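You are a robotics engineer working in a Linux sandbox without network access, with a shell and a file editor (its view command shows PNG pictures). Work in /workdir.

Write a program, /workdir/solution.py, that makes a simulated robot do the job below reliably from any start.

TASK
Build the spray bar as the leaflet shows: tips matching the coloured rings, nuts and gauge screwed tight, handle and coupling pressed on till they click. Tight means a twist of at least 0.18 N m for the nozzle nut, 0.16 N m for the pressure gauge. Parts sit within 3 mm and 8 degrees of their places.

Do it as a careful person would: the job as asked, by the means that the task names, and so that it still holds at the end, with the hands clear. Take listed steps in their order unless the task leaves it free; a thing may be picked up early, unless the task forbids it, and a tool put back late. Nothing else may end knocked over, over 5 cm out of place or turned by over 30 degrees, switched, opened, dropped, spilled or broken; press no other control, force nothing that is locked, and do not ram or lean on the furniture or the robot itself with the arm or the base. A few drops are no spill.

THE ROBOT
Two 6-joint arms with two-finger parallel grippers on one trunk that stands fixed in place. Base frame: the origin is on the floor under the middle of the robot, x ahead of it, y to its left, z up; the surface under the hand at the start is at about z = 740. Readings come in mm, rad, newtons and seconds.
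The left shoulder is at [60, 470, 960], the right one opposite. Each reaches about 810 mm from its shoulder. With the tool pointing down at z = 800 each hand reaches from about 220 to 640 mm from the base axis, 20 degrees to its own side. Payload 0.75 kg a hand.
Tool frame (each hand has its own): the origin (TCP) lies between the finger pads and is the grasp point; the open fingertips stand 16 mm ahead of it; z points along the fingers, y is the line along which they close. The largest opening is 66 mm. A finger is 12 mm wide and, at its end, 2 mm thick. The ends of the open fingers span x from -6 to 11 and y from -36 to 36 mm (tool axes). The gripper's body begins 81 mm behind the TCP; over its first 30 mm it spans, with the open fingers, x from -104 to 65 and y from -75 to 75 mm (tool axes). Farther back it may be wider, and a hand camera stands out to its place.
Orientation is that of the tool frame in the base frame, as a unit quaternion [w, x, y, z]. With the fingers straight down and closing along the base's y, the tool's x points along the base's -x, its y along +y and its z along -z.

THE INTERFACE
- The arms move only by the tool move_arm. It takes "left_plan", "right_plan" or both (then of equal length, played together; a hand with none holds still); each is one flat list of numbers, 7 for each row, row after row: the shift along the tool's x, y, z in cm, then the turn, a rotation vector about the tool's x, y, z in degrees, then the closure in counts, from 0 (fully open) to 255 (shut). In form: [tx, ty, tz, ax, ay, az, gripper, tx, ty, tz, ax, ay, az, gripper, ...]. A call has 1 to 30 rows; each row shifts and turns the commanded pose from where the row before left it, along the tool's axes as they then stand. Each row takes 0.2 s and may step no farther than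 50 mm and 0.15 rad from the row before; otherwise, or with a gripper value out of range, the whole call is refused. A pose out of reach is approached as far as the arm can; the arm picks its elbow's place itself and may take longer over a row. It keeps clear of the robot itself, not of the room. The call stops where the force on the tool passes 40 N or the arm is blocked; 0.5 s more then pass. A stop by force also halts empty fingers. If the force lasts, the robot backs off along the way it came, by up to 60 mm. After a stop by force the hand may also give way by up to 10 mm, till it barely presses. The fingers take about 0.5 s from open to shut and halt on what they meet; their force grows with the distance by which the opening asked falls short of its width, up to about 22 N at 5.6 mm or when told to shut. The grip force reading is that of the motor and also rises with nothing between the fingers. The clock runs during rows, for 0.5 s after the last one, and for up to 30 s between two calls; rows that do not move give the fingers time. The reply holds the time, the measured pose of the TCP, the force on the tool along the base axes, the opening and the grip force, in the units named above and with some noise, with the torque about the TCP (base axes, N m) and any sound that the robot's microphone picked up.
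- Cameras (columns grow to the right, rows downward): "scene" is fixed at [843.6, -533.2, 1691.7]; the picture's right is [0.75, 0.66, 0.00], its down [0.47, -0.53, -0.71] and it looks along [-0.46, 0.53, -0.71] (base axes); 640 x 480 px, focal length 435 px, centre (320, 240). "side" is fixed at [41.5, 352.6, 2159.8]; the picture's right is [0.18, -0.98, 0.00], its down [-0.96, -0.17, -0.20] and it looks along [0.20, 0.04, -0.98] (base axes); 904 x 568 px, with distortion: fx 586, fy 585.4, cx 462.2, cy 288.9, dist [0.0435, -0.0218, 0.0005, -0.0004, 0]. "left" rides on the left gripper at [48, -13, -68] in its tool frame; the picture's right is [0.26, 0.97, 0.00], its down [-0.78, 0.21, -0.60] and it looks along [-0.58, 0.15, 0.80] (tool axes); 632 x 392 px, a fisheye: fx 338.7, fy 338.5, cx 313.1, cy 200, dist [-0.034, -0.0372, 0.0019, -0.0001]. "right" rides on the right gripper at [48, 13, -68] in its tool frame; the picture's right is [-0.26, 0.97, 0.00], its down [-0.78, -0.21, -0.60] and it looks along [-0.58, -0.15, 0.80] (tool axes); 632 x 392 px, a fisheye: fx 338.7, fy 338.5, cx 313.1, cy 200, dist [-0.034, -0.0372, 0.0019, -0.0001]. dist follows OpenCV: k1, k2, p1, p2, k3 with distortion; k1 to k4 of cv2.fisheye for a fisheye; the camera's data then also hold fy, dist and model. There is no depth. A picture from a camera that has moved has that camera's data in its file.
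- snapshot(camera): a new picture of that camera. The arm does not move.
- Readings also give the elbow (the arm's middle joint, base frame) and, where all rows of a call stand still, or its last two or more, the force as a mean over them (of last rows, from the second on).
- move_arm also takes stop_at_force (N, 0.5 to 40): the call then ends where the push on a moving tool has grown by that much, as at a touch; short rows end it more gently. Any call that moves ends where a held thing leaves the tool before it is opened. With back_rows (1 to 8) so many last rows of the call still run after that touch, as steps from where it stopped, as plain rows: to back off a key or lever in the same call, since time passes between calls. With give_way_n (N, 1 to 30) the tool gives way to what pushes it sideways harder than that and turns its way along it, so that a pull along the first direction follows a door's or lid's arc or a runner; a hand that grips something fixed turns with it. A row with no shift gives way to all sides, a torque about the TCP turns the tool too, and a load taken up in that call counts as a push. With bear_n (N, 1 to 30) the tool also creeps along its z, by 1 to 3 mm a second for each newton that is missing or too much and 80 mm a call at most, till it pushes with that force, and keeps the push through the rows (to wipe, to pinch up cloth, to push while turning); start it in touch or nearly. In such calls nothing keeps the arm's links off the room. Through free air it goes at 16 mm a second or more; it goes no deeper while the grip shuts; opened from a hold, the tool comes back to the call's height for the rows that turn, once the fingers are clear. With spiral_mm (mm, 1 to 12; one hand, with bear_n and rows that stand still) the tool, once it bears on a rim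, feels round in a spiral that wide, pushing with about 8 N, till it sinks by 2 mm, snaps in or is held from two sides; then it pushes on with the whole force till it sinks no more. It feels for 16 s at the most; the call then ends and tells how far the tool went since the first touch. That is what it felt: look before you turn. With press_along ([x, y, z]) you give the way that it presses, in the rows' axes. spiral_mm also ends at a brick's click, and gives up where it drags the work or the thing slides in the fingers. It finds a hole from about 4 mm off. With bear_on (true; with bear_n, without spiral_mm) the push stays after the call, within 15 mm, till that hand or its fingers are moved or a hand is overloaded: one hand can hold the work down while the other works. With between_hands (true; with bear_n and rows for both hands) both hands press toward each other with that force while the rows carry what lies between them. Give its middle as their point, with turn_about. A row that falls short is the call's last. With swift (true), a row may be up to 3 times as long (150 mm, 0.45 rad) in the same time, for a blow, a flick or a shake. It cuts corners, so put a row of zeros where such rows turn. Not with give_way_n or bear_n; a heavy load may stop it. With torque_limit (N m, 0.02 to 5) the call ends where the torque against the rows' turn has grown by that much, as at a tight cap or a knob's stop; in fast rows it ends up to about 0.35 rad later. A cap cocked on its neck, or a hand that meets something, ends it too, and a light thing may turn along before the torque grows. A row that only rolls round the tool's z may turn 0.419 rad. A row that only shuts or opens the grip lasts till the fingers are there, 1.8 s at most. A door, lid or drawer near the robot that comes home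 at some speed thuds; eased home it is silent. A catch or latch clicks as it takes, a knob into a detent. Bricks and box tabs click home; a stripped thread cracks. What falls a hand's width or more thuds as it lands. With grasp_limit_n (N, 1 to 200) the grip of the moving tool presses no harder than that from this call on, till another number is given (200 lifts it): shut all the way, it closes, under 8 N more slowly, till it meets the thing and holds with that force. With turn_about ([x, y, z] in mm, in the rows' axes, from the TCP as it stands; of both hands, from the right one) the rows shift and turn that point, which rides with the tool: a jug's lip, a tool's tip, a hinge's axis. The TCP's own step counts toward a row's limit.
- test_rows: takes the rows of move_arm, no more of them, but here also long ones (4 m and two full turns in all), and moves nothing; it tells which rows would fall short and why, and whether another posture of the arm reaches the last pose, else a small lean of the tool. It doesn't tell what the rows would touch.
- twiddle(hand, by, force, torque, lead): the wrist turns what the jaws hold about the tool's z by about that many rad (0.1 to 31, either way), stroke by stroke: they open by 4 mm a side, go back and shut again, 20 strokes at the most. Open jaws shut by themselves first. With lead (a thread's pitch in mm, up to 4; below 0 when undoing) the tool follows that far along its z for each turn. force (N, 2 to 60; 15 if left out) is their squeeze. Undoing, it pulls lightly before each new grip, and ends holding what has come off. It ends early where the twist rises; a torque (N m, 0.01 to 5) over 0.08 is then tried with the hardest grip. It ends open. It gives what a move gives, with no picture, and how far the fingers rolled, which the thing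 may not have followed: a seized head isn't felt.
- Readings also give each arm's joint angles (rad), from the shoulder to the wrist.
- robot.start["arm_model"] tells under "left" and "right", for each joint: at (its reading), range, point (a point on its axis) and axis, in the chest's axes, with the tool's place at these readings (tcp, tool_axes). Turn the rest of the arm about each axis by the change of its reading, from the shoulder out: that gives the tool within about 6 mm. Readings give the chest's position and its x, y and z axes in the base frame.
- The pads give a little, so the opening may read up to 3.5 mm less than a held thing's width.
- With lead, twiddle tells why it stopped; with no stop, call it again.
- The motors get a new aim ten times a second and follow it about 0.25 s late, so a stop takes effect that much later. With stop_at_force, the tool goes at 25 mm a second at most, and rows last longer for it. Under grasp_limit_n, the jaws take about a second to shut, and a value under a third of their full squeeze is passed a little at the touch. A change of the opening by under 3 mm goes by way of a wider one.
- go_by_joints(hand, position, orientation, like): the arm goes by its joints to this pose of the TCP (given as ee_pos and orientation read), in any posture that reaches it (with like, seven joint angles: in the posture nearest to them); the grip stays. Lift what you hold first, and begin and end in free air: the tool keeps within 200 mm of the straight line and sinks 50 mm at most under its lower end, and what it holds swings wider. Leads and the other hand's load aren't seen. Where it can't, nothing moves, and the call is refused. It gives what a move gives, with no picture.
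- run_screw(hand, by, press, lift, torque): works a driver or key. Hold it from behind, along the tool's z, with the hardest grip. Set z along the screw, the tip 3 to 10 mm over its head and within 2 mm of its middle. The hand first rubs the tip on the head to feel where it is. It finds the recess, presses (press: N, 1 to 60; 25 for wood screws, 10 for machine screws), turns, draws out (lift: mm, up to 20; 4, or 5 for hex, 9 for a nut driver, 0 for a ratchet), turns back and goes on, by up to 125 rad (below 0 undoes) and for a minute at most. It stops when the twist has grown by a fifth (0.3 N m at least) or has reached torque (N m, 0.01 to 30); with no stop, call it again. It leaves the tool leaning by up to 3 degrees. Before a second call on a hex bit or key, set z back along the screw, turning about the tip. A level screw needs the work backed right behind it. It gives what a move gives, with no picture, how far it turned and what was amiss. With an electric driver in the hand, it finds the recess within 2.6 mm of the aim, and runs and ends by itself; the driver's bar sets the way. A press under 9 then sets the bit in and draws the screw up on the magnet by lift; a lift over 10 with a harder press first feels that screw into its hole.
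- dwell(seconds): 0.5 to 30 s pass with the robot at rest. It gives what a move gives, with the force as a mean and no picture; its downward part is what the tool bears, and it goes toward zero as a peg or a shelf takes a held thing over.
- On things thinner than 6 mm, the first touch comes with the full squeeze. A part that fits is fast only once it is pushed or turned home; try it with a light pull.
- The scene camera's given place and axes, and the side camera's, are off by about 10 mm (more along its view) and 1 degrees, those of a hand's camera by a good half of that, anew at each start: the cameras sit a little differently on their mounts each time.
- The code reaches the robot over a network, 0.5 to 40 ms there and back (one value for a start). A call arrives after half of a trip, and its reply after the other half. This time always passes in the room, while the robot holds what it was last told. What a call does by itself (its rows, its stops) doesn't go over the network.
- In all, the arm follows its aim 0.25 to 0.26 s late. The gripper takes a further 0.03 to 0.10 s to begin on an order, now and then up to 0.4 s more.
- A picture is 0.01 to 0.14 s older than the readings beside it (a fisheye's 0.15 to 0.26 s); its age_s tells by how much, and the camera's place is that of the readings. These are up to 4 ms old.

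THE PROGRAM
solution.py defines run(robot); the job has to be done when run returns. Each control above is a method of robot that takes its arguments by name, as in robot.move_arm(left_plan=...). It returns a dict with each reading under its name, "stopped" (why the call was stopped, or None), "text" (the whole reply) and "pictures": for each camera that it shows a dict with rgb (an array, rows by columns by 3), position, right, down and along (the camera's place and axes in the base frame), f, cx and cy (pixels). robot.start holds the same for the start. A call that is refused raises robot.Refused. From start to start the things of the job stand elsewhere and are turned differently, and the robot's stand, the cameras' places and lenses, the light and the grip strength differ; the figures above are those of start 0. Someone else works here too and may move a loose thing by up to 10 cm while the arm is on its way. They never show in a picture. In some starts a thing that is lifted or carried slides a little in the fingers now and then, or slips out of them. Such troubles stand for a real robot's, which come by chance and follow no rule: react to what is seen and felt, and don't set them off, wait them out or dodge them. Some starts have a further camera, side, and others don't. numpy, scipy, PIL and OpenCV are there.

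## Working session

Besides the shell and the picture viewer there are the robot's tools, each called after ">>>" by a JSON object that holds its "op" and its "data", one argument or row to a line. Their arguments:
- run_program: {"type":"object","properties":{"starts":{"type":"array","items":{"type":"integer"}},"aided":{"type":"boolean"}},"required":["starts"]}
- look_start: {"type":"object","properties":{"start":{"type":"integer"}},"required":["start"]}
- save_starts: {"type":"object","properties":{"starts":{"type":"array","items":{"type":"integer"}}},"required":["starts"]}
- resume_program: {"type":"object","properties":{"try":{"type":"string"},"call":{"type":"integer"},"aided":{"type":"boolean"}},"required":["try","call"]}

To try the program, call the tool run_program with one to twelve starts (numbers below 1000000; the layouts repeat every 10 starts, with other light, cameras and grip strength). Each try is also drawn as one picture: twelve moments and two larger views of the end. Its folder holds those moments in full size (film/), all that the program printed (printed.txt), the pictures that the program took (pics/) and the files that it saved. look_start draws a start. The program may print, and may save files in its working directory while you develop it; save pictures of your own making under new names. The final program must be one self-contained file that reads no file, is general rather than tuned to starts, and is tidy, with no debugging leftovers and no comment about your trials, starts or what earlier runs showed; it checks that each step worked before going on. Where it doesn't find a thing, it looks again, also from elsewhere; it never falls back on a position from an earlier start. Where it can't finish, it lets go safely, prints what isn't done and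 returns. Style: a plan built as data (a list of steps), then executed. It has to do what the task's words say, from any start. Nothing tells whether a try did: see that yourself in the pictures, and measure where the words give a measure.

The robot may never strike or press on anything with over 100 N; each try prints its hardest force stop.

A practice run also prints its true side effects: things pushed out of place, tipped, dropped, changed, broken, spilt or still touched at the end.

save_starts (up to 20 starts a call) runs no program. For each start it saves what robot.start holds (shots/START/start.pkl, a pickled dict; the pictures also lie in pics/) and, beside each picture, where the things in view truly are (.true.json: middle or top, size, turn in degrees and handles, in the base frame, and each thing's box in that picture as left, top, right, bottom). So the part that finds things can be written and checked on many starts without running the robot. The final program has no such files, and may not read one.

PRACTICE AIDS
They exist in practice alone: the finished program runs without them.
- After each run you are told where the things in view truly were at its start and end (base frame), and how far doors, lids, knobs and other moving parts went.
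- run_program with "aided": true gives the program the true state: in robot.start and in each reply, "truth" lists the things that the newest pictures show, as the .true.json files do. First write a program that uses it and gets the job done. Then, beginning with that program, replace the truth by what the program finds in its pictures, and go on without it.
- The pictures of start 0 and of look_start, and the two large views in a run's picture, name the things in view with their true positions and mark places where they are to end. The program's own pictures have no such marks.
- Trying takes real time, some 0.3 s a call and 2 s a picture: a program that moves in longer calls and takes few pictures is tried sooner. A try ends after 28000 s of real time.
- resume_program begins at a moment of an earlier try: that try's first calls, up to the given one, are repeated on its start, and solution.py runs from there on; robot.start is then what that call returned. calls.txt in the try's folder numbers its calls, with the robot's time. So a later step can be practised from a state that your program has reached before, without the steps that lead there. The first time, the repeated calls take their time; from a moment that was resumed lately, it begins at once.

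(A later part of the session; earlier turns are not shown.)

```bash
cd /workdir && sed -n 1,303p src/m_job.py
```

```text
# ---------------------------------------------------------------- the job

@dataclass(eq=False)
class Seat:
    """A part's place on the bar, with the heights that its foot passes on the way in."""

    kind: Kind | None       # for a tip, known once the ring is read
    y: float
    clear: float            # above this it touches nothing
    mouth: float            # here the fit gets close
    rest: float             # here it stays when let go
    play: float             # how far off the axis it still goes in
    clicks: bool = False

    def frame(self, bar, height=None):
        return bar @ shift((0, self.y, self.kind.foot + (self.rest if height is None else height)))


@dataclass
class Thread:
    sink: float             # how far the part goes down till it is tight
    free: float             # the angle that it turns before it can be tight
    torque: float           # what the wrist must read: the torque asked for, its own friction, and its noise
    squeeze: float          # the grip at which the fingers slip before the thread can strip


@dataclass(eq=False)
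class Step:
    words: str
    action: Callable
    arguments: tuple = ()
    attempts: int = 8       # that are left
    done: bool = False


class Job(Hands):
    PECKS = np.array([(0, 0, 0), (0, 0, 0), (1, 0, 0), (-1, 0, 0), (0, 1, 0), (0, -1, 0)])
    LOOMING = 1.7           # a part in the fingers seems so much nearer to the camera than it is

    def __init__(self, robot):
        super().__init__(robot)
        self.seats = []
        self.mounted = {}       # seat: the part's frame on the bar
        self.doubted = set()    # the seats under which something may have been pulled out
        self.muddled = False    # whether the latest attempt ended in trouble

    @property
    def empty_seats(self):
        return [seat for seat in self.seats if seat not in self.mounted]

    def survey(self, seats):
        """Finds the mat, the easel and the bar, and notes which tip the ring at each of the seats asks for."""
        self.get_bearings()
        if not self.search(lambda: all(self.bench.ring_tips()), 8):
            raise Trouble("the colours of the rings can't be made out")
        for seat, tip in zip(seats, self.bench.ring_tips()):
            seat.kind = tip

    def at_hand(self, kinds, belief):
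        """Whether there is a part of these kinds for each seat that is still empty."""
        return all(len(self.bench.parts(kind, belief)) >= sum(seat.kind is kind for seat in self.empty_seats)
                   for kind in kinds)

    def under(self, seat):
        """The filled seats below one, from the top down."""
        return [other for other in reversed(self.mounted) if other.y == seat.y]

    def _mount(self, seat, frame):
        """Books a part's frame on the bar or, with None, that its seat is empty."""
        self.mounted = {seat: frame for seat, frame in {**self.mounted, seat: frame}.items() if frame is not None}
        self.bench.built = sum([seat.kind.shape.turned(frame) for seat, frame in self.mounted.items()], BAR)
        self.bench.elusive = None
        self.bench.wanted = [kind for kind in KINDS if any(other.kind is kind for other in self.empty_seats)]
        self.bench.loose = [part for part in self.bench.loose if part.kind in self.bench.wanted]

    # ------------------------------------------------------------ making room

    def lay_out(self, seats):
        """Finds the parts, and brings those forward that the growing spray bar would get in the way of."""
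        bench = self.bench
        self.seats = seats
        self.search(lambda: self.at_hand(KINDS, 0.33), 12)
        for part in bench.parts(belief=0.25):
            last = max((i for i, seat in enumerate(seats) if seat.kind is part.kind), default=0)
            later = [(seat.kind.shape, seat.frame(bench.bar)) for seat in seats[:last]]
            if part in bench.loose and trouble_to_pick(self.arms, bench.bodies(part.place) + later, part) > 5:
                now = trouble_to_pick(self.arms, bench.bodies(part.place), part)
                if now > 4 and self.make_room(part):
                    now = trouble_to_pick(self.arms, bench.bodies(part.place), part)
                if trouble_to_pick(self.arms, bench.bodies(part.place) + later, part) > max(5, now + 1):
                    self.set_aside(part)

    def set_aside(self, part):
        seat = next(seat for seat in self.empty_seats if seat.kind is part.kind)
        route = Route(self.arms, self.bench, [part], seat.frame(self.bench.bar), aside=True)
        if np.isfinite(route.cost):
            self.fetch(route)
            self.set_down(route.arm, self.hover_with_load(route.arm, route.goals)[1])

    def make_room(self, part):
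        """Moves what keeps the hand from a part: a neighbour, or an end of the bar. Tells whether it moved anything."""
        bench, bodies = self.bench, self.bench.bodies(part.place)
        options = [(trouble_to_pick(self.arms, bodies, part) - 1, None, ())]
        for other in bench.parts():
            if 14 < flat_distance(other.place, part.place) < 170:
                rest = [body for body in bodies if body[1] is not other.frame]
                bother = trouble_to_pick(self.arms, bench.bodies(other.place), other)
                options.append((trouble_to_pick(self.arms, rest, part) + bother / 4, self.set_aside, (other,)))
        for (y, pivot), way in itertools.product((FEET, FEET[::-1]), (45, -45)):
            motion = bench.bar @ turned_about(Y * pivot, spin(Z, way / (y - pivot))) @ inv(bench.bar)
            bar = motion @ bench.bar
            rest = [(shape, bar if shape is bench.built else frame) for shape, frame in bodies]
            others = Room([other.body for other in bench.parts()] + [(BOARD, np.eye(4))])
            if norm(apply(bar, Y * 30)[:2] - (0, 30)) < 35 and others.kept(bar[None], BAR.points, -9)[0] > 1:
                options.append((trouble_to_pick(self.arms, rest, part) + 1, self.slide_bar, (y, motion)))
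        _, action, arguments = min(options, key=lambda option: option[0])
        if action:
            action(*arguments)
        return bool(action)

    def slide_bar(self, y, motion):
        """Takes the bar by its sides over one of its feet and slides it about the other one."""
        bench, width = self.bench, 39
        frames = bench.bar @ upright((0, y, 32), 90) @ pose(spin(Z, np.array([0, np.pi])))[:, None] \
            @ pose(spin(Y, LEANS[np.abs(LEANS) < 0.4])) @ shift(-PAD)
        room = Room([body for body in bench.bodies() if body[0] is not bench.built])
        arm = min(self.arms, key=lambda arm: flat_distance(arm.model.shoulder, frames[0, 0, :3, 3]))
        best = cheapest(arm, frames, sum(hand_costs(arm, room, ends, width) for ends in (frames, motion @ frames)))
        if not best:
            raise Trouble("the bar is out of reach")
        tool = frames[best]
        self.travel(arm, raised(tool, 90), opening_for(width))
        self.come_down(arm, tool, 2.5)
        self.check(arm, arm.close())
        self.glide(arm, motion @ tool, pace=0.12, gain=0)
        self.check(arm, arm.release(opening_for(width)))
        bench.bar = levelled(arm.tool @ inv(tool) @ bench.bar)
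        self.rise(arm, 90, rest=2)
        self.look(arm)

    # ------------------------------------------------------------ putting parts in

    def put_in(self, seat):
        """Brings a part to the seat, by way of the mat if it must change hands or be stood up, and puts it in."""
        bench, kind = self.bench, seat.kind
        if seat in self.doubted:
            self.review(seat)
        self.search(lambda: self.at_hand([kind], 0.25), 3)
        for _ in range(5):
            if not self.search(lambda: bench.parts(kind), 6):
                bench.look_harder(kind)
                if not self.search(lambda: bench.parts(kind), 14):
                    raise Trouble(f"no {kind.name} is to be seen")
            bar = bench.bar
            route = Route(self.arms, bench, bench.parts(kind), seat.frame(bar))
            if route.cost > 3 * RELAY and self.make_room(route.part):
                continue
            if np.isinf(route.cost):
                route.part.belief *= 0.6
                bench.suspect(route.part.place, 60)
                raise Trouble(f"the {kind.name} is out of reach")
            self.fetch(route)
            arm, height = route.arm, seat.clear - seat.rest + 18
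            for peck in self.PECKS:
                goal, frame, seen = self.hover_with_load(arm, route.goals, route.seat[:3, 3], height)
                if not goal.seat:
                    self.set_down(arm, frame)
                    break
                self.check_tip(seat, arm.last_view, seen, arm.cargo)
                if self.insert(arm, seat, inv(bar) @ shift(peck * seat.play) @ frame, seen) or self.stuck(arm, seat):
                    self.check(arm, arm.release(opening_for(arm.load.width)))
                    if self.sits(arm, seat, arm.tool):
                        return
                    raise Trouble(f"the {kind.name} does not sit in its place")
            else:
                self.doubted |= {seat} if kind is NUT else set()
                raise Trouble(f"the {kind.name} does not find its way in")
        raise Trouble(f"the {kind.name} does not get to its place")

    def insert(self, arm, seat, posture, bar):
        """Lowers the load into its seat. Tells whether it went in rather than standing on the rim."""
        load = arm.load
        centre = (self.mounted[self.under(seat)[0]][:3, 3] - Y * seat.y) if seat.kind in TIPS else 0
        sight = unit(arm.cargo[0][1][:3, 3] - arm.last_view.eye)
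        place = apply(bar, posture[:3, 3] + (centre - self.LOOMING * sight) * (1, 1, 0))
        tool = pose(levelled(bar)[:3, :3] @ posture[:3, :3], place) @ inv(load.frame)
        foot, depth = apply(load.frame, -Z * seat.kind.foot), seat.mouth - 2 - seat.rest
        entry, push = raised(tool, depth), -3 if seat.clicks else -5
        arm.heard = ""
        self.come_down(arm, entry, seat.play + 0.4, 5.5, foot)
        if seat.kind is not NUT:
            self.sink(arm, entry, push, 2, foot)
        elif self.sink(arm, entry, push, 2, foot, extras=(0,)) > 2.3:
            self.check(arm, arm.feel_in())      # rather than lift it off again, which may draw the tip out
        if arm.miss(entry, foot)[2] - push > 2.8:
            return False
        if seat.clicks:
            for push in (3, 9, 14, 19, 24):
                if "snap" not in arm.heard:
                    self.glide(arm, arm.above(entry, -depth - push, foot), pace=0.15, gain=0)
            return "snap" in arm.heard
        if depth > 8:
            self.sink(arm, entry, 1.5 - depth, 3, foot)
        return True

    def stuck(self, arm, seat):
        """Lifts the load off its seat. Tells whether it has taken hold there after all and does not come up."""
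        start = arm.tool
        self.rise(arm, 20)
        if arm.miss(start)[2] < 7:
            return True
        self.rise(arm, seat.clear - seat.mouth + 5)
        return False

    def sits(self, arm, seat, tool, score=0.35):
        """Looks from above the tool's frame whether the part sits in its seat, twice if need be, and books that."""
        bench, kind = self.bench, seat.kind
        for up, back in ((45, 0), (55, 35)):
            self.glide(arm, raised(tool, up) @ shift(-Z * back), pace=0.4, rest=2)
            view, bar = self.look(arm, stock=bool(back))
            frame, others = seat.frame(bar), bench.fixtures()
            fit = locate(view, kind.shape, frame, trust((0.8, 0.8, 2), (3, 3, 3)), others)
            askew = find_perched(view, kind, bar, seat.y, {seat.mouth, seat.clear}, others)
            lies = abs(askew.frame[2, 2]) < 0.6 and askew.score > max(fit.score, 0.5)
            pale = kind in TIPS and tinge(view, kind, fit.frame, others) < 0.5
            off = gap(fit.frame, frame)
            if fit.score > score and abs(off[2]) < 5.5 and norm(off[3:5]) < 0.2 and not lies and not pale:
                self.check_tip(seat, view, bar, [(kind.shape, frame)], Part(kind, fit.frame, 0.7))
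                self._mount(seat, seat.frame(np.eye(4)) @ shift(bar[:3, :3].T @ off[:3] * (0.7, 0.7, 0)))
                return True
        if askew.score > 0.45 and tinge(view, kind, askew.frame, others) > 0.5 * (kind in TIPS):
            bench.loose.append(Part(kind, askew.frame, 0.7))
        bench.suspect(frame[:3, 3], 70)
        return False

    def check_tip(self, seat, view, bar, nut, *loose):
        """Makes sure that the tip still shows under a nut; if not, a nut that is on already counts as loose."""
        if seat.kind is NUT:
            tip = self.under(seat)[0]
            if tinge(view, tip.kind, bar @ self.mounted[tip], [(BAR, bar)] + nut) < 0.15:
                self.doubted.add(seat)
                self.bench.loose += loose
                raise Trouble(f"the {tip.kind.name} does not show in its nozzle")

    def review(self, seat):
        """Clears a seat and looks which of the parts under it are still there, from the top down."""
        bench, below = self.bench, self.under(seat)
        for part in bench.parts(seat.kind):
            if part.place[2] > BAR_TOP:
                self.set_aside(part)
        for other in below:
            frame = other.frame(bench.bar)
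            arm, tool, _ = best_stroke(self.arms, Room(bench.bodies(), frame[:3, 3]), NUT, frame)
            if arm:
                self.travel(arm, raised(tool, 45), 50)
                self._mount(other, None)
                if self.sits(arm, other, tool, 0.48):
                    break
        self.doubted.remove(seat)
        if self.under(seat) != below:
            raise Trouble("the nozzle must be filled again")

    # ------------------------------------------------------------ screwing

    def tighten(self, seat, thread):
        """Turns a part stroke by stroke, pushing it onto its thread, till the wrist feels that it is tight."""
        bench, kind, grip = self.bench, seat.kind, seat.kind.grips[0]
        frame = seat.frame(bench.bar)
        arm, start, sweep = best_stroke(self.arms, Room(bench.bodies(), frame[:3, 3]), kind, frame)
        if not arm:
            raise Trouble(f"no hand can turn the {kind.name}")
        arm.intent = start
        self.travel(arm, raised(start, 45), opening_for(grip.width))
        axis = seat.frame(self.look(arm, stock=False)[1])[:3, 3]
        start = shift(axis - frame[:3, 3]) @ start
        plumb = start[2, 2] < -0.995

        def arc(first, last, push=0.0, lead=0.0):
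            angles = np.linspace(first, last, 3 + int(abs(last - first) / 0.05))[1:]
            return arm.model.angles(np.array([raised(turned_about(axis, spin(Z, -angle)) @ start, -push - lead * angle)
                                              for angle in angles]))

        self.come_down(arm, start, 2.0)
        turned, twists, tight = 0.0, [0.0] * 5, False
        while not tight:
            if turned > 2 * thread.free + 6:
                raise Trouble(f"the {kind.name} does not get tight")
            if turned:
                self.check(arm, arm.follow(arc(angle, 0), 2.8 if plumb else 1.2, swift=True))
            self.check(arm, arm.close(thread.squeeze))
            if not grip.holds(arm.opening):
                raise Trouble(f"the fingers did not close on the {kind.name} as they should")
            angle, push = 0.0, 3 - arm.miss(start)[2]
            while not tight and angle < sweep - 0.05:
                step = min(sweep - angle, max(thread.free - turned, (0.44 - max(twists[-1], 0)) / 1.6))
                self.check(arm, arm.follow(arc(angle, angle + step, push, 0.25), 1.6 if plumb else 1.0, gain=0,
                                           way=Arm.PUSHING if plumb else None, swift=True))
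                angle, turned, twists = angle + step, turned + step, twists[1:] + [arm.twist]
                tight = twists[-1] > thread.torque or np.mean(twists) > thread.torque - 0.05
            self.check(arm, arm.release(opening_for(grip.width)))
        self.rise(arm, 45)
        self._mount(seat, seat.frame(np.eye(4), seat.rest - thread.sink))
```

>>> {"op": "run_program", "data": {
  "starts": [107,105],
  "aided": false
}}

```text
start 107: the program ran to its end; ended at 1216 s after 716 calls; force stops 0; side effects: none; picture: runs/037_start107/film.png
truly, at the start (base frame, mm): nozzle strainer middle [573.0, 202.0, 764.0], turned -61.0 degrees; red spray tip middle [583.0, -98.0, 759.0], turned 125.0 degrees; nozzle strainer middle [306.0, 298.0, 764.0], turned -95.0 degrees; yellow spray tip middle [331.0, 129.0, 759.0], turned 151.0 degrees; nozzle strainer middle [284.0, 241.0, 764.0], turned -170.0 degrees; blue spray tip middle [554.0, -238.0, 759.0], turned -99.0 degrees; nozzle strainer middle [335.0, -63.0, 764.0], turned 0.0 degrees; yellow spray tip middle [312.0, -461.0, 759.0], turned -176.0 degrees; nozzle strainer middle [357.0, 193.0, 764.0], turned 18.0 degrees; red spray tip middle [370.0, -443.0, 759.0], turned 56.0 degrees; nozzle nut middle [418.0, 358.0, 760.0], turned 63.0 degrees; nozzle nut middle [386.0, 302.0, 760.0], turned -53.0 degrees; nozzle nut middle [550.0, 285.0, 760.0], turned -148.0 degrees; nozzle nut middle [275.0, 169.0, 760.0], turned -76.0 degrees; nozzle nut middle [743.0, 252.0, 752.0], turned 70.0 degrees; pressure gauge middle [621.0, -399.0, 763.0], turned -178.0 degrees
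truly, at the end (base frame, mm): nozzle strainer middle [471.0, -15.0, 818.0], turned -79.0 degrees; red spray tip middle [471.0, 54.0, 840.0], turned 146.0 degrees; nozzle strainer middle [471.0, -156.0, 818.0], turned -135.0 degrees; yellow spray tip middle [471.0, -15.0, 840.0], turned 117.0 degrees; nozzle strainer middle [470.0, -85.0, 818.0], turned -38.0 degrees; blue spray tip middle [470.0, -85.0, 840.0], turned -103.0 degrees; nozzle strainer middle [471.0, -225.0, 818.0], turned -21.0 degrees; yellow spray tip middle [471.0, -155.0, 840.0], turned -150.0 degrees; nozzle strainer middle [471.0, 54.0, 818.0], turned 12.0 degrees; red spray tip middle [471.0, -225.0, 840.0], turned 81.0 degrees; nozzle nut middle [471.0, -85.0, 829.0], turned 138.0 degrees; nozzle nut middle [471.0, -15.0, 829.0], turned 120.0 degrees; nozzle nut middle [471.0, -155.0, 829.0], turned 134.0 degrees; nozzle nut middle [471.0, -225.0, 829.0], turned -118.0 degrees; nozzle nut middle [470.0, 55.0, 829.0], turned 57.0 degrees; pressure gauge middle [471.0, -300.0, 825.0], turned -119.0 degrees
the spray bar is built

start 105: the program ran to its end; ended at 1236 s after 712 calls; force stops 0; side effects: none; picture: runs/037_start105/film.png
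truly, at the start (base frame, mm): nozzle strainer middle [554.0, -69.0, 764.0], turned 130.0 degrees; red spray tip middle [329.0, 2.0, 759.0], turned 94.0 degrees; nozzle strainer middle [332.0, 83.0, 764.0], turned 61.0 degrees; yellow spray tip middle [294.0, -299.0, 759.0], turned 77.0 degrees; nozzle strainer middle [285.0, -41.0, 764.0], turned 135.0 degrees; blue spray tip middle [317.0, -346.0, 759.0], turned -15.0 degrees; nozzle strainer middle [312.0, 295.0, 764.0], turned 5.0 degrees; yellow spray tip middle [306.0, -212.0, 759.0], turned -104.0 degrees; nozzle strainer middle [414.0, 257.0, 764.0], turned -106.0 degrees; red spray tip middle [345.0, -543.0, 759.0], turned -37.0 degrees; nozzle nut middle [527.0, 274.0, 760.0], turned -136.0 degrees; nozzle nut middle [363.0, 256.0, 760.0], turned 29.0 degrees; nozzle nut middle [403.0, 355.0, 756.0], turned -110.0 degrees; nozzle nut middle [273.0, 144.0, 760.0], turned 0.0 degrees; nozzle nut middle [599.0, 196.0, 758.0], turned -138.0 degrees; pressure gauge middle [416.0, -510.0, 771.0], turned -20.0 degrees
truly, at the end (base frame, mm): nozzle strainer middle [470.0, -135.0, 818.0], turned 138.0 degrees; red spray tip middle [471.0, 4.0, 840.0], turned 57.0 degrees; nozzle strainer middle [471.0, -205.0, 818.0], turned 26.0 degrees; yellow spray tip middle [471.0, -205.0, 840.0], turned 80.0 degrees; nozzle strainer middle [470.0, -276.0, 818.0], turned 100.0 degrees; blue spray tip middle [470.0, -135.0, 840.0], turned -5.0 degrees; yellow spray tip middle [471.0, -65.0, 840.0], turned -75.0 degrees; red spray tip middle [471.0, -276.0, 840.0], turned 7.0 degrees; nozzle nut middle [471.0, -135.0, 829.0], turned 80.0 degrees; nozzle nut middle [471.0, -205.0, 829.0], turned -37.0 degrees; nozzle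 nut middle [471.0, -65.0, 829.0], turned 73.0 degrees; nozzle nut middle [470.0, -275.0, 829.0], turned -64.0 degrees; nozzle nut middle [471.0, 5.0, 829.0], turned 158.0 degrees; pressure gauge middle [470.0, -350.0, 825.0], turned 40.0 degrees; hose coupling middle [471.0, 139.0, 835.0], turned 16.0 degrees; valve handle middle [471.0, 78.0, 823.0], turned -90.0 degrees
put a nut on nozzle 2: the fingers did not close on the nut as they should
put a nut on nozzle 2: the nut is not as it was seen before
the spray bar is built
```

View /workdir/runs/037_start105/film.png

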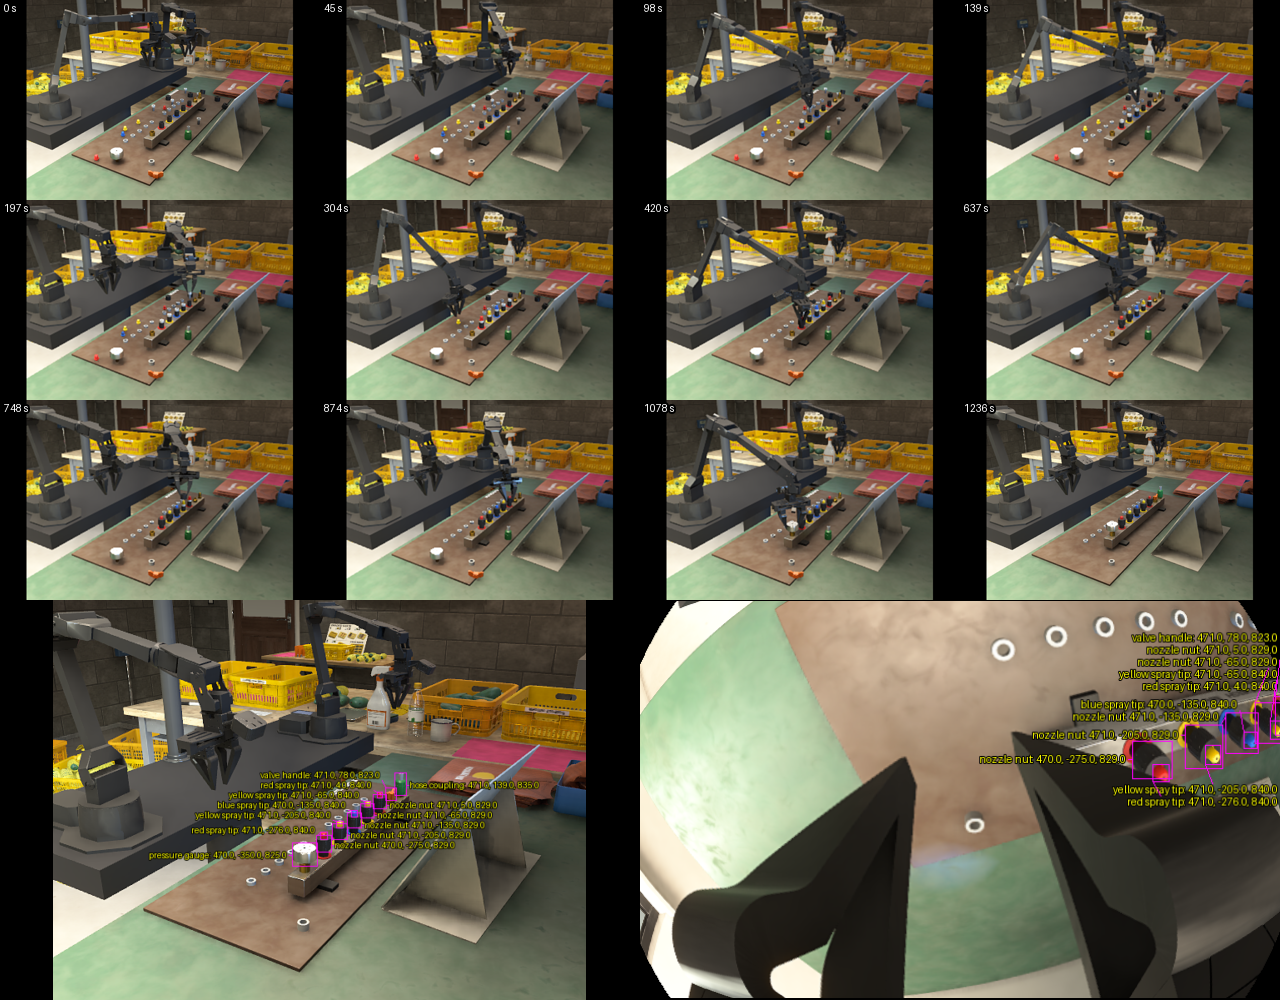

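```bash
cd /workdir && ls runs/037_start105 runs/037_start105/film && for r in runs/037_*; do grep -c . $r/calls.txt; tail -3 $r/calls.txt | cut -c1-300; done; ls runs/037_start105/pics | tail -4
```

```text
runs/037_start105:
calls.txt
film
film.png
pics
printed.txt
solution.py

runs/037_start105/film:
00_0s.png
01_45s.png
02_98s.png
03_139s.png
04_197s.png
05_304s.png
06_420s.png
07_637s.png
08_748s.png
09_874s.png
10_1078s.png
11_1236s.png
712
710 1230.7 s snapshot
711 1233.5 s move_arm
712 1236.4 s move_arm
716
714 1210.4 s snapshot
715 1213.0 s move_arm
716 1216.1 s move_arm
758_left.json
758_left.png
770_left.json
770_left.png
```

```bash
cd /workdir && cat > dev/ends.py <<'E'
"""Stacks the large end view (left half) of several runs, enlarged round the bar."""
import sys,cv2,numpy as np
out=[]
for r in sys.argv[1:]:
    im=cv2.imread(f'/workdir/runs/{r}/film.png')[600:1000]
    a=cv2.resize(im[90:390,110:590],None,fx=1.5,fy=1.5,interpolation=cv2.INTER_CUBIC)
    cv2.putText(a,r,(5,20),0,0.7,(255,255,255),2)
    out.append(a)
if len(out)%2: out.append(out[0]*0)
cv2.imwrite('/workdir/v/a.png',np.vstack([np.hstack(out[i:i+2]) for i in range(0,len(out),2)]))
E
python dev/ends.py 037_start107 037_start105
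```

```text
(no output)
```

View /workdir/v/a.png

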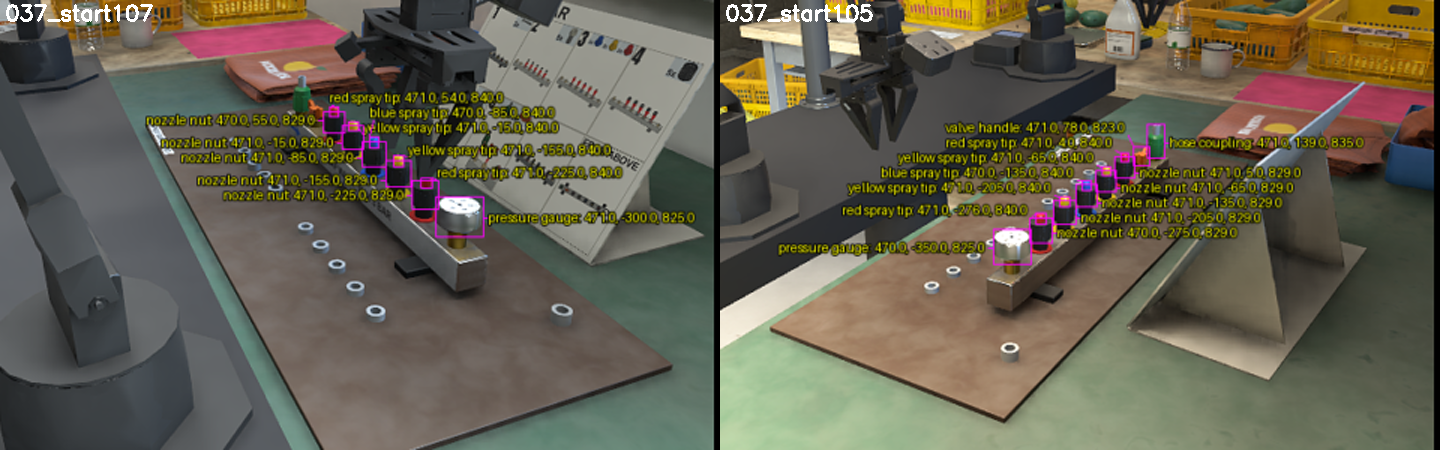

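>>> {"op": "run_program", "data": {
  "starts": [101,102,104,108],
  "aided": false
}}

```text
start 101: the program ran to its end; ended at 1321 s after 752 calls; force stops 1, the hardest at 40 N; side effects: none; picture: runs/038_start101/film.png
truly, at the start (base frame, mm): nozzle strainer middle [398.0, 362.0, 764.0], turned 109.0 degrees; red spray tip middle [616.0, 7.0, 759.0], turned 15.0 degrees; nozzle strainer middle [399.0, 459.0, 756.0], turned 32.0 degrees; yellow spray tip middle [353.0, -351.0, 759.0], turned -123.0 degrees; nozzle strainer middle [438.0, 7.0, 764.0], turned 101.0 degrees; blue spray tip middle [318.0, -190.0, 759.0], turned -80.0 degrees; nozzle strainer middle [342.0, 270.0, 764.0], turned -167.0 degrees; yellow spray tip middle [423.0, -35.0, 759.0], turned -20.0 degrees; nozzle strainer middle [596.0, 213.0, 764.0], turned -70.0 degrees; red spray tip middle [392.0, -97.0, 759.0], turned -23.0 degrees; nozzle nut middle [675.0, 178.0, 752.0], turned 45.0 degrees; nozzle nut middle [432.0, 302.0, 760.0], turned -144.0 degrees; nozzle nut middle [357.0, 95.0, 760.0], turned -19.0 degrees; nozzle nut middle [695.0, 256.0, 752.0], turned 89.0 degrees; nozzle nut middle [523.0, 378.0, 760.0], turned -177.0 degrees; pressure gauge middle [589.0, -481.0, 771.0], turned 81.0 degrees
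truly, at the end (base frame, mm): nozzle strainer middle [505.0, -82.0, 818.0], turned -51.0 degrees; red spray tip middle [517.0, -222.0, 840.0], turned -96.0 degrees; nozzle strainer middle [511.0, -152.0, 818.0], turned -52.0 degrees; yellow spray tip middle [511.0, -151.0, 840.0], turned -118.0 degrees; nozzle strainer middle [517.0, -222.0, 818.0], turned 87.0 degrees; blue spray tip middle [506.0, -82.0, 840.0], turned -115.0 degrees; nozzle strainer middle [499.0, -13.0, 818.0], turned 73.0 degrees; yellow spray tip middle [499.0, -13.0, 840.0], turned 34.0 degrees; nozzle strainer middle [493.0, 58.0, 818.0], turned -94.0 degrees; red spray tip middle [493.0, 57.0, 840.0], turned -12.0 degrees; nozzle nut middle [492.0, 57.0, 829.0], turned 7.0 degrees; nozzle nut middle [511.0, -152.0, 829.0], turned -179.0 degrees; nozzle nut middle [517.0, -222.0, 829.0], turned -65.0 degrees; nozzle nut middle [498.0, -13.0, 829.0], turned 43.0 degrees; nozzle nut middle [505.0, -82.0, 829.0], turned 7.0 degrees; pressure gauge middle [524.0, -296.0, 825.0], turned 112.0 degrees
the spray bar is built

start 102: the program ran to its end; ended at 1338 s after 762 calls; force stops 0; side effects: none; picture: runs/038_start102/film.png
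truly, at the start (base frame, mm): nozzle strainer middle [434.0, 313.0, 764.0], turned 171.0 degrees; red spray tip middle [599.0, -400.0, 759.0], turned 124.0 degrees; nozzle strainer middle [445.0, -44.0, 764.0], turned 175.0 degrees; yellow spray tip middle [363.0, -239.0, 759.0], turned 125.0 degrees; nozzle strainer middle [438.0, 88.0, 764.0], turned 6.0 degrees; blue spray tip middle [696.0, -431.0, 748.0], turned 93.0 degrees; nozzle strainer middle [612.0, 107.0, 764.0], turned 123.0 degrees; yellow spray tip middle [383.0, -476.0, 759.0], turned -96.0 degrees; nozzle strainer middle [619.0, 149.0, 764.0], turned 26.0 degrees; red spray tip middle [324.0, -102.0, 759.0], turned 113.0 degrees; nozzle nut middle [384.0, 296.0, 760.0], turned -127.0 degrees; nozzle nut middle [622.0, 292.0, 760.0], turned 19.0 degrees; nozzle nut middle [338.0, 128.0, 760.0], turned -92.0 degrees; nozzle nut middle [361.0, 205.0, 760.0], turned -134.0 degrees; nozzle nut middle [486.0, 301.0, 760.0], turned 35.0 degrees; pressure gauge middle [628.0, -483.0, 771.0], turned 95.0 degrees
truly, at the end (base frame, mm): nozzle strainer middle [521.0, -134.0, 818.0], turned 109.0 degrees; red spray tip middle [520.0, 6.0, 840.0], turned 79.0 degrees; nozzle strainer middle [520.0, -274.0, 818.0], turned 150.0 degrees; yellow spray tip middle [521.0, -204.0, 840.0], turned 126.0 degrees; blue spray tip middle [520.0, -134.0, 840.0], turned -94.0 degrees; nozzle strainer middle [520.0, 5.0, 818.0], turned 134.0 degrees; yellow spray tip middle [521.0, -65.0, 840.0], turned 86.0 degrees; nozzle strainer middle [521.0, -65.0, 818.0], turned 52.0 degrees; red spray tip middle [520.0, -274.0, 840.0], turned 79.0 degrees; nozzle nut middle [520.0, -65.0, 829.0], turned 40.0 degrees; nozzle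 nut middle [520.0, 5.0, 829.0], turned -26.0 degrees; nozzle nut middle [520.0, -275.0, 829.0], turned -153.0 degrees; nozzle nut middle [520.0, -205.0, 829.0], turned -43.0 degrees; nozzle nut middle [520.0, -135.0, 829.0], turned -44.0 degrees; pressure gauge middle [520.0, -350.0, 825.0], turned 156.0 degrees; hose coupling middle [521.0, 140.0, 835.0], turned -133.0 degrees
put a nut on nozzle 4: the nut is not as it was seen before
the spray bar is built

start 104: the program ran to its end; ended at 1493 s after 859 calls; force stops 0; side effects: none; picture: runs/038_start104/film.png
truly, at the start (base frame, mm): nozzle strainer middle [315.0, 4.0, 764.0], turned 10.0 degrees; red spray tip middle [625.0, -156.0, 759.0], turned -142.0 degrees; nozzle strainer middle [607.0, 412.0, 764.0], turned -50.0 degrees; yellow spray tip middle [396.0, -342.0, 759.0], turned -36.0 degrees; nozzle strainer middle [615.0, 286.0, 764.0], turned -35.0 degrees; blue spray tip middle [489.0, -501.0, 748.0], turned 172.0 degrees; nozzle strainer middle [369.0, -41.0, 764.0], turned -131.0 degrees; yellow spray tip middle [686.0, -323.0, 751.0], turned -90.0 degrees; nozzle strainer middle [356.0, 350.0, 764.0], turned -54.0 degrees; red spray tip middle [359.0, 81.0, 759.0], turned 48.0 degrees; nozzle nut middle [329.0, 195.0, 760.0], turned -136.0 degrees; nozzle nut middle [481.0, 387.0, 760.0], turned -165.0 degrees; nozzle nut middle [385.0, 34.0, 760.0], turned 8.0 degrees; nozzle nut middle [698.0, 313.0, 752.0], turned -115.0 degrees; nozzle nut middle [329.0, 249.0, 760.0], turned 80.0 degrees; pressure gauge middle [618.0, -307.0, 771.0], turned 101.0 degrees
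truly, at the end (base frame, mm): nozzle strainer middle [520.0, -105.0, 818.0], turned -9.0 degrees; red spray tip middle [520.0, -175.0, 840.0], turned -141.0 degrees; nozzle strainer middle [521.0, 105.0, 818.0], turned -65.0 degrees; yellow spray tip middle [520.0, -105.0, 840.0], turned -24.0 degrees; nozzle strainer middle [521.0, 35.0, 818.0], turned -55.0 degrees; blue spray tip middle [521.0, -35.0, 840.0], turned -10.0 degrees; nozzle strainer middle [520.0, -175.0, 818.0], turned -158.0 degrees; yellow spray tip middle [521.0, 35.0, 840.0], turned -89.0 degrees; nozzle strainer middle [521.0, -35.0, 818.0], turned 139.0 degrees; red spray tip middle [521.0, 105.0, 840.0], turned -114.0 degrees; nozzle nut middle [521.0, -35.0, 829.0], turned -97.0 degrees; nozzle nut middle [521.0, -105.0, 829.0], turned 101.0 degrees; nozzle nut middle [521.0, -175.0, 829.0], turned -25.0 degrees; nozzle nut middle [521.0, 105.0, 829.0], turned -164.0 degrees; nozzle nut middle [521.0, 35.0, 829.0], turned -94.0 degrees; pressure gauge middle [521.0, -250.0, 825.0], turned 139.0 degrees
put the matching tip in nozzle 1: the fingers did not close on the red tip as they should
put the matching tip in nozzle 1: the red tip is not as it was seen before
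put the matching tip in nozzle 4: the yellow tip is not as it was seen before
put the matching tip in nozzle 5: the red tip is not as it was seen before
put the matching tip in nozzle 5: there is no way to put the red tip down as it is held
the spray bar is built

start 108: the program ran to its end; ended at 1258 s after 708 calls; force stops 0; side effects: none; picture: runs/038_start108/film.png
truly, at the start (base frame, mm): nozzle strainer middle [301.0, 308.0, 764.0], turned -147.0 degrees; red spray tip middle [284.0, 118.0, 759.0], turned 136.0 degrees; nozzle strainer middle [380.0, 335.0, 764.0], turned 45.0 degrees; yellow spray tip middle [381.0, -405.0, 759.0], turned 162.0 degrees; nozzle strainer middle [361.0, -209.0, 764.0], turned -33.0 degrees; blue spray tip middle [261.0, -98.0, 759.0], turned -127.0 degrees; nozzle strainer middle [319.0, -8.0, 764.0], turned 76.0 degrees; yellow spray tip middle [390.0, -157.0, 759.0], turned -151.0 degrees; nozzle strainer middle [554.0, -112.0, 764.0], turned -15.0 degrees; red spray tip middle [365.0, -365.0, 759.0], turned 83.0 degrees; nozzle nut middle [441.0, 269.0, 760.0], turned 150.0 degrees; nozzle nut middle [680.0, 311.0, 752.0], turned 178.0 degrees; nozzle nut middle [560.0, 371.0, 760.0], turned 36.0 degrees; nozzle nut middle [738.0, 305.0, 752.0], turned 162.0 degrees; nozzle nut middle [604.0, 237.0, 756.0], turned -16.0 degrees; pressure gauge middle [584.0, -480.0, 771.0], turned 13.0 degrees
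truly, at the end (base frame, mm): nozzle strainer middle [471.0, -16.0, 818.0], turned 47.0 degrees; red spray tip middle [470.0, 54.0, 840.0], turned 153.0 degrees; nozzle strainer middle [470.0, 54.0, 818.0], turned 25.0 degrees; yellow spray tip middle [470.0, -155.0, 840.0], turned -179.0 degrees; nozzle strainer middle [471.0, -225.0, 818.0], turned -38.0 degrees; blue spray tip middle [470.0, -86.0, 840.0], turned -134.0 degrees; yellow spray tip middle [471.0, -16.0, 840.0], turned -124.0 degrees; nozzle strainer middle [470.0, -86.0, 818.0], turned -9.0 degrees; red spray tip middle [470.0, -225.0, 840.0], turned 95.0 degrees; nozzle nut middle [470.0, -155.0, 829.0], turned 87.0 degrees; nozzle nut middle [470.0, -15.0, 829.0], turned 116.0 degrees; nozzle nut middle [470.0, -225.0, 829.0], turned -67.0 degrees; nozzle nut middle [470.0, 55.0, 829.0], turned 105.0 degrees; nozzle nut middle [470.0, -85.0, 829.0], turned -87.0 degrees; pressure gauge middle [470.0, -300.0, 825.0], turned 76.0 degrees; hose coupling middle [471.0, 189.0, 835.0], turned -137.0 degrees
the spray bar is built
```

```bash
cd /workdir && ls runs | tail -8 && cmp solution.py runs/038_start101/solution.py && echo same && python dev/ends.py 038_start101 038_start102 038_start104 038_start108
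```

```text
036_start69
036_start71
037_start105
037_start107
038_start101
038_start102
038_start104
038_start108
same
```

View /workdir/v/a.png

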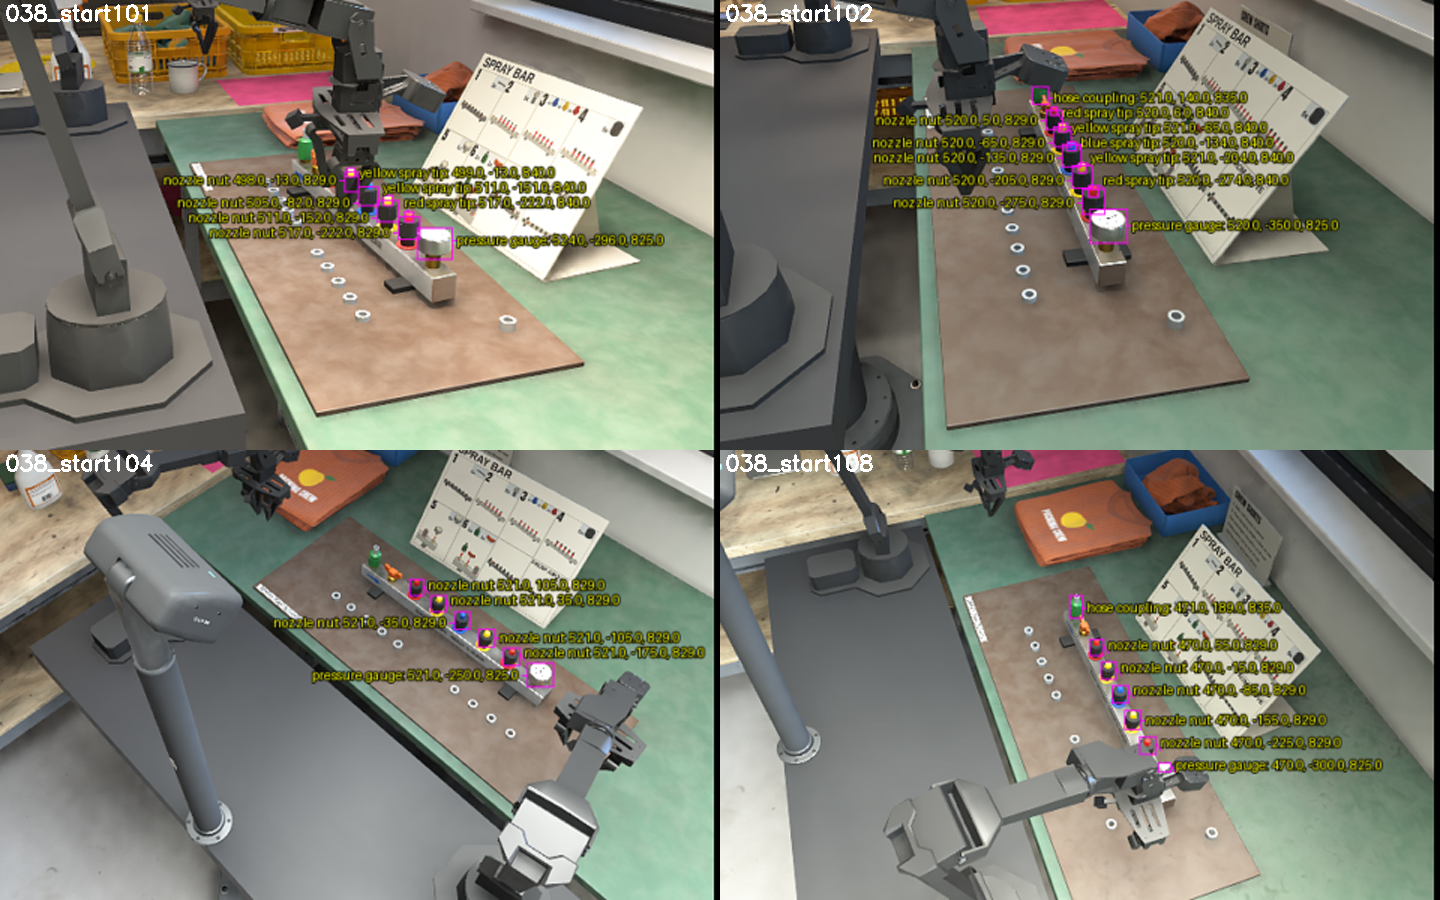

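```bash
cd /workdir && grep -n -i -v -E "^[0-9]+ [0-9.]+ s (move_arm|snapshot)$" runs/038_start101/calls.txt | head; cat > dev/last.py <<'E'
"""The last close-up of several runs."""
import sys,glob,cv2,numpy as np
out=[]
for r in sys.argv[1:]:
    f=sorted(glob.glob(f'/workdir/runs/{r}/pics/*.png'),key=lambda p:int(p.split('/')[-1].split('_')[0]))[-1]
    a=cv2.imread(f); cv2.putText(a,r+' '+f.split('/')[-1],(5,20),0,0.6,(255,255,255),2); out.append(a)
if len(out)%2: out.append(out[0]*0)
cv2.imwrite('/workdir/v/a.png',np.vstack([np.hstack(out[i:i+2]) for i in range(0,len(out),2)]))
E
python dev/last.py 038_start101 038_start102 038_start104 038_start108 037_start107 037_start105
```

```text
(no output)
```

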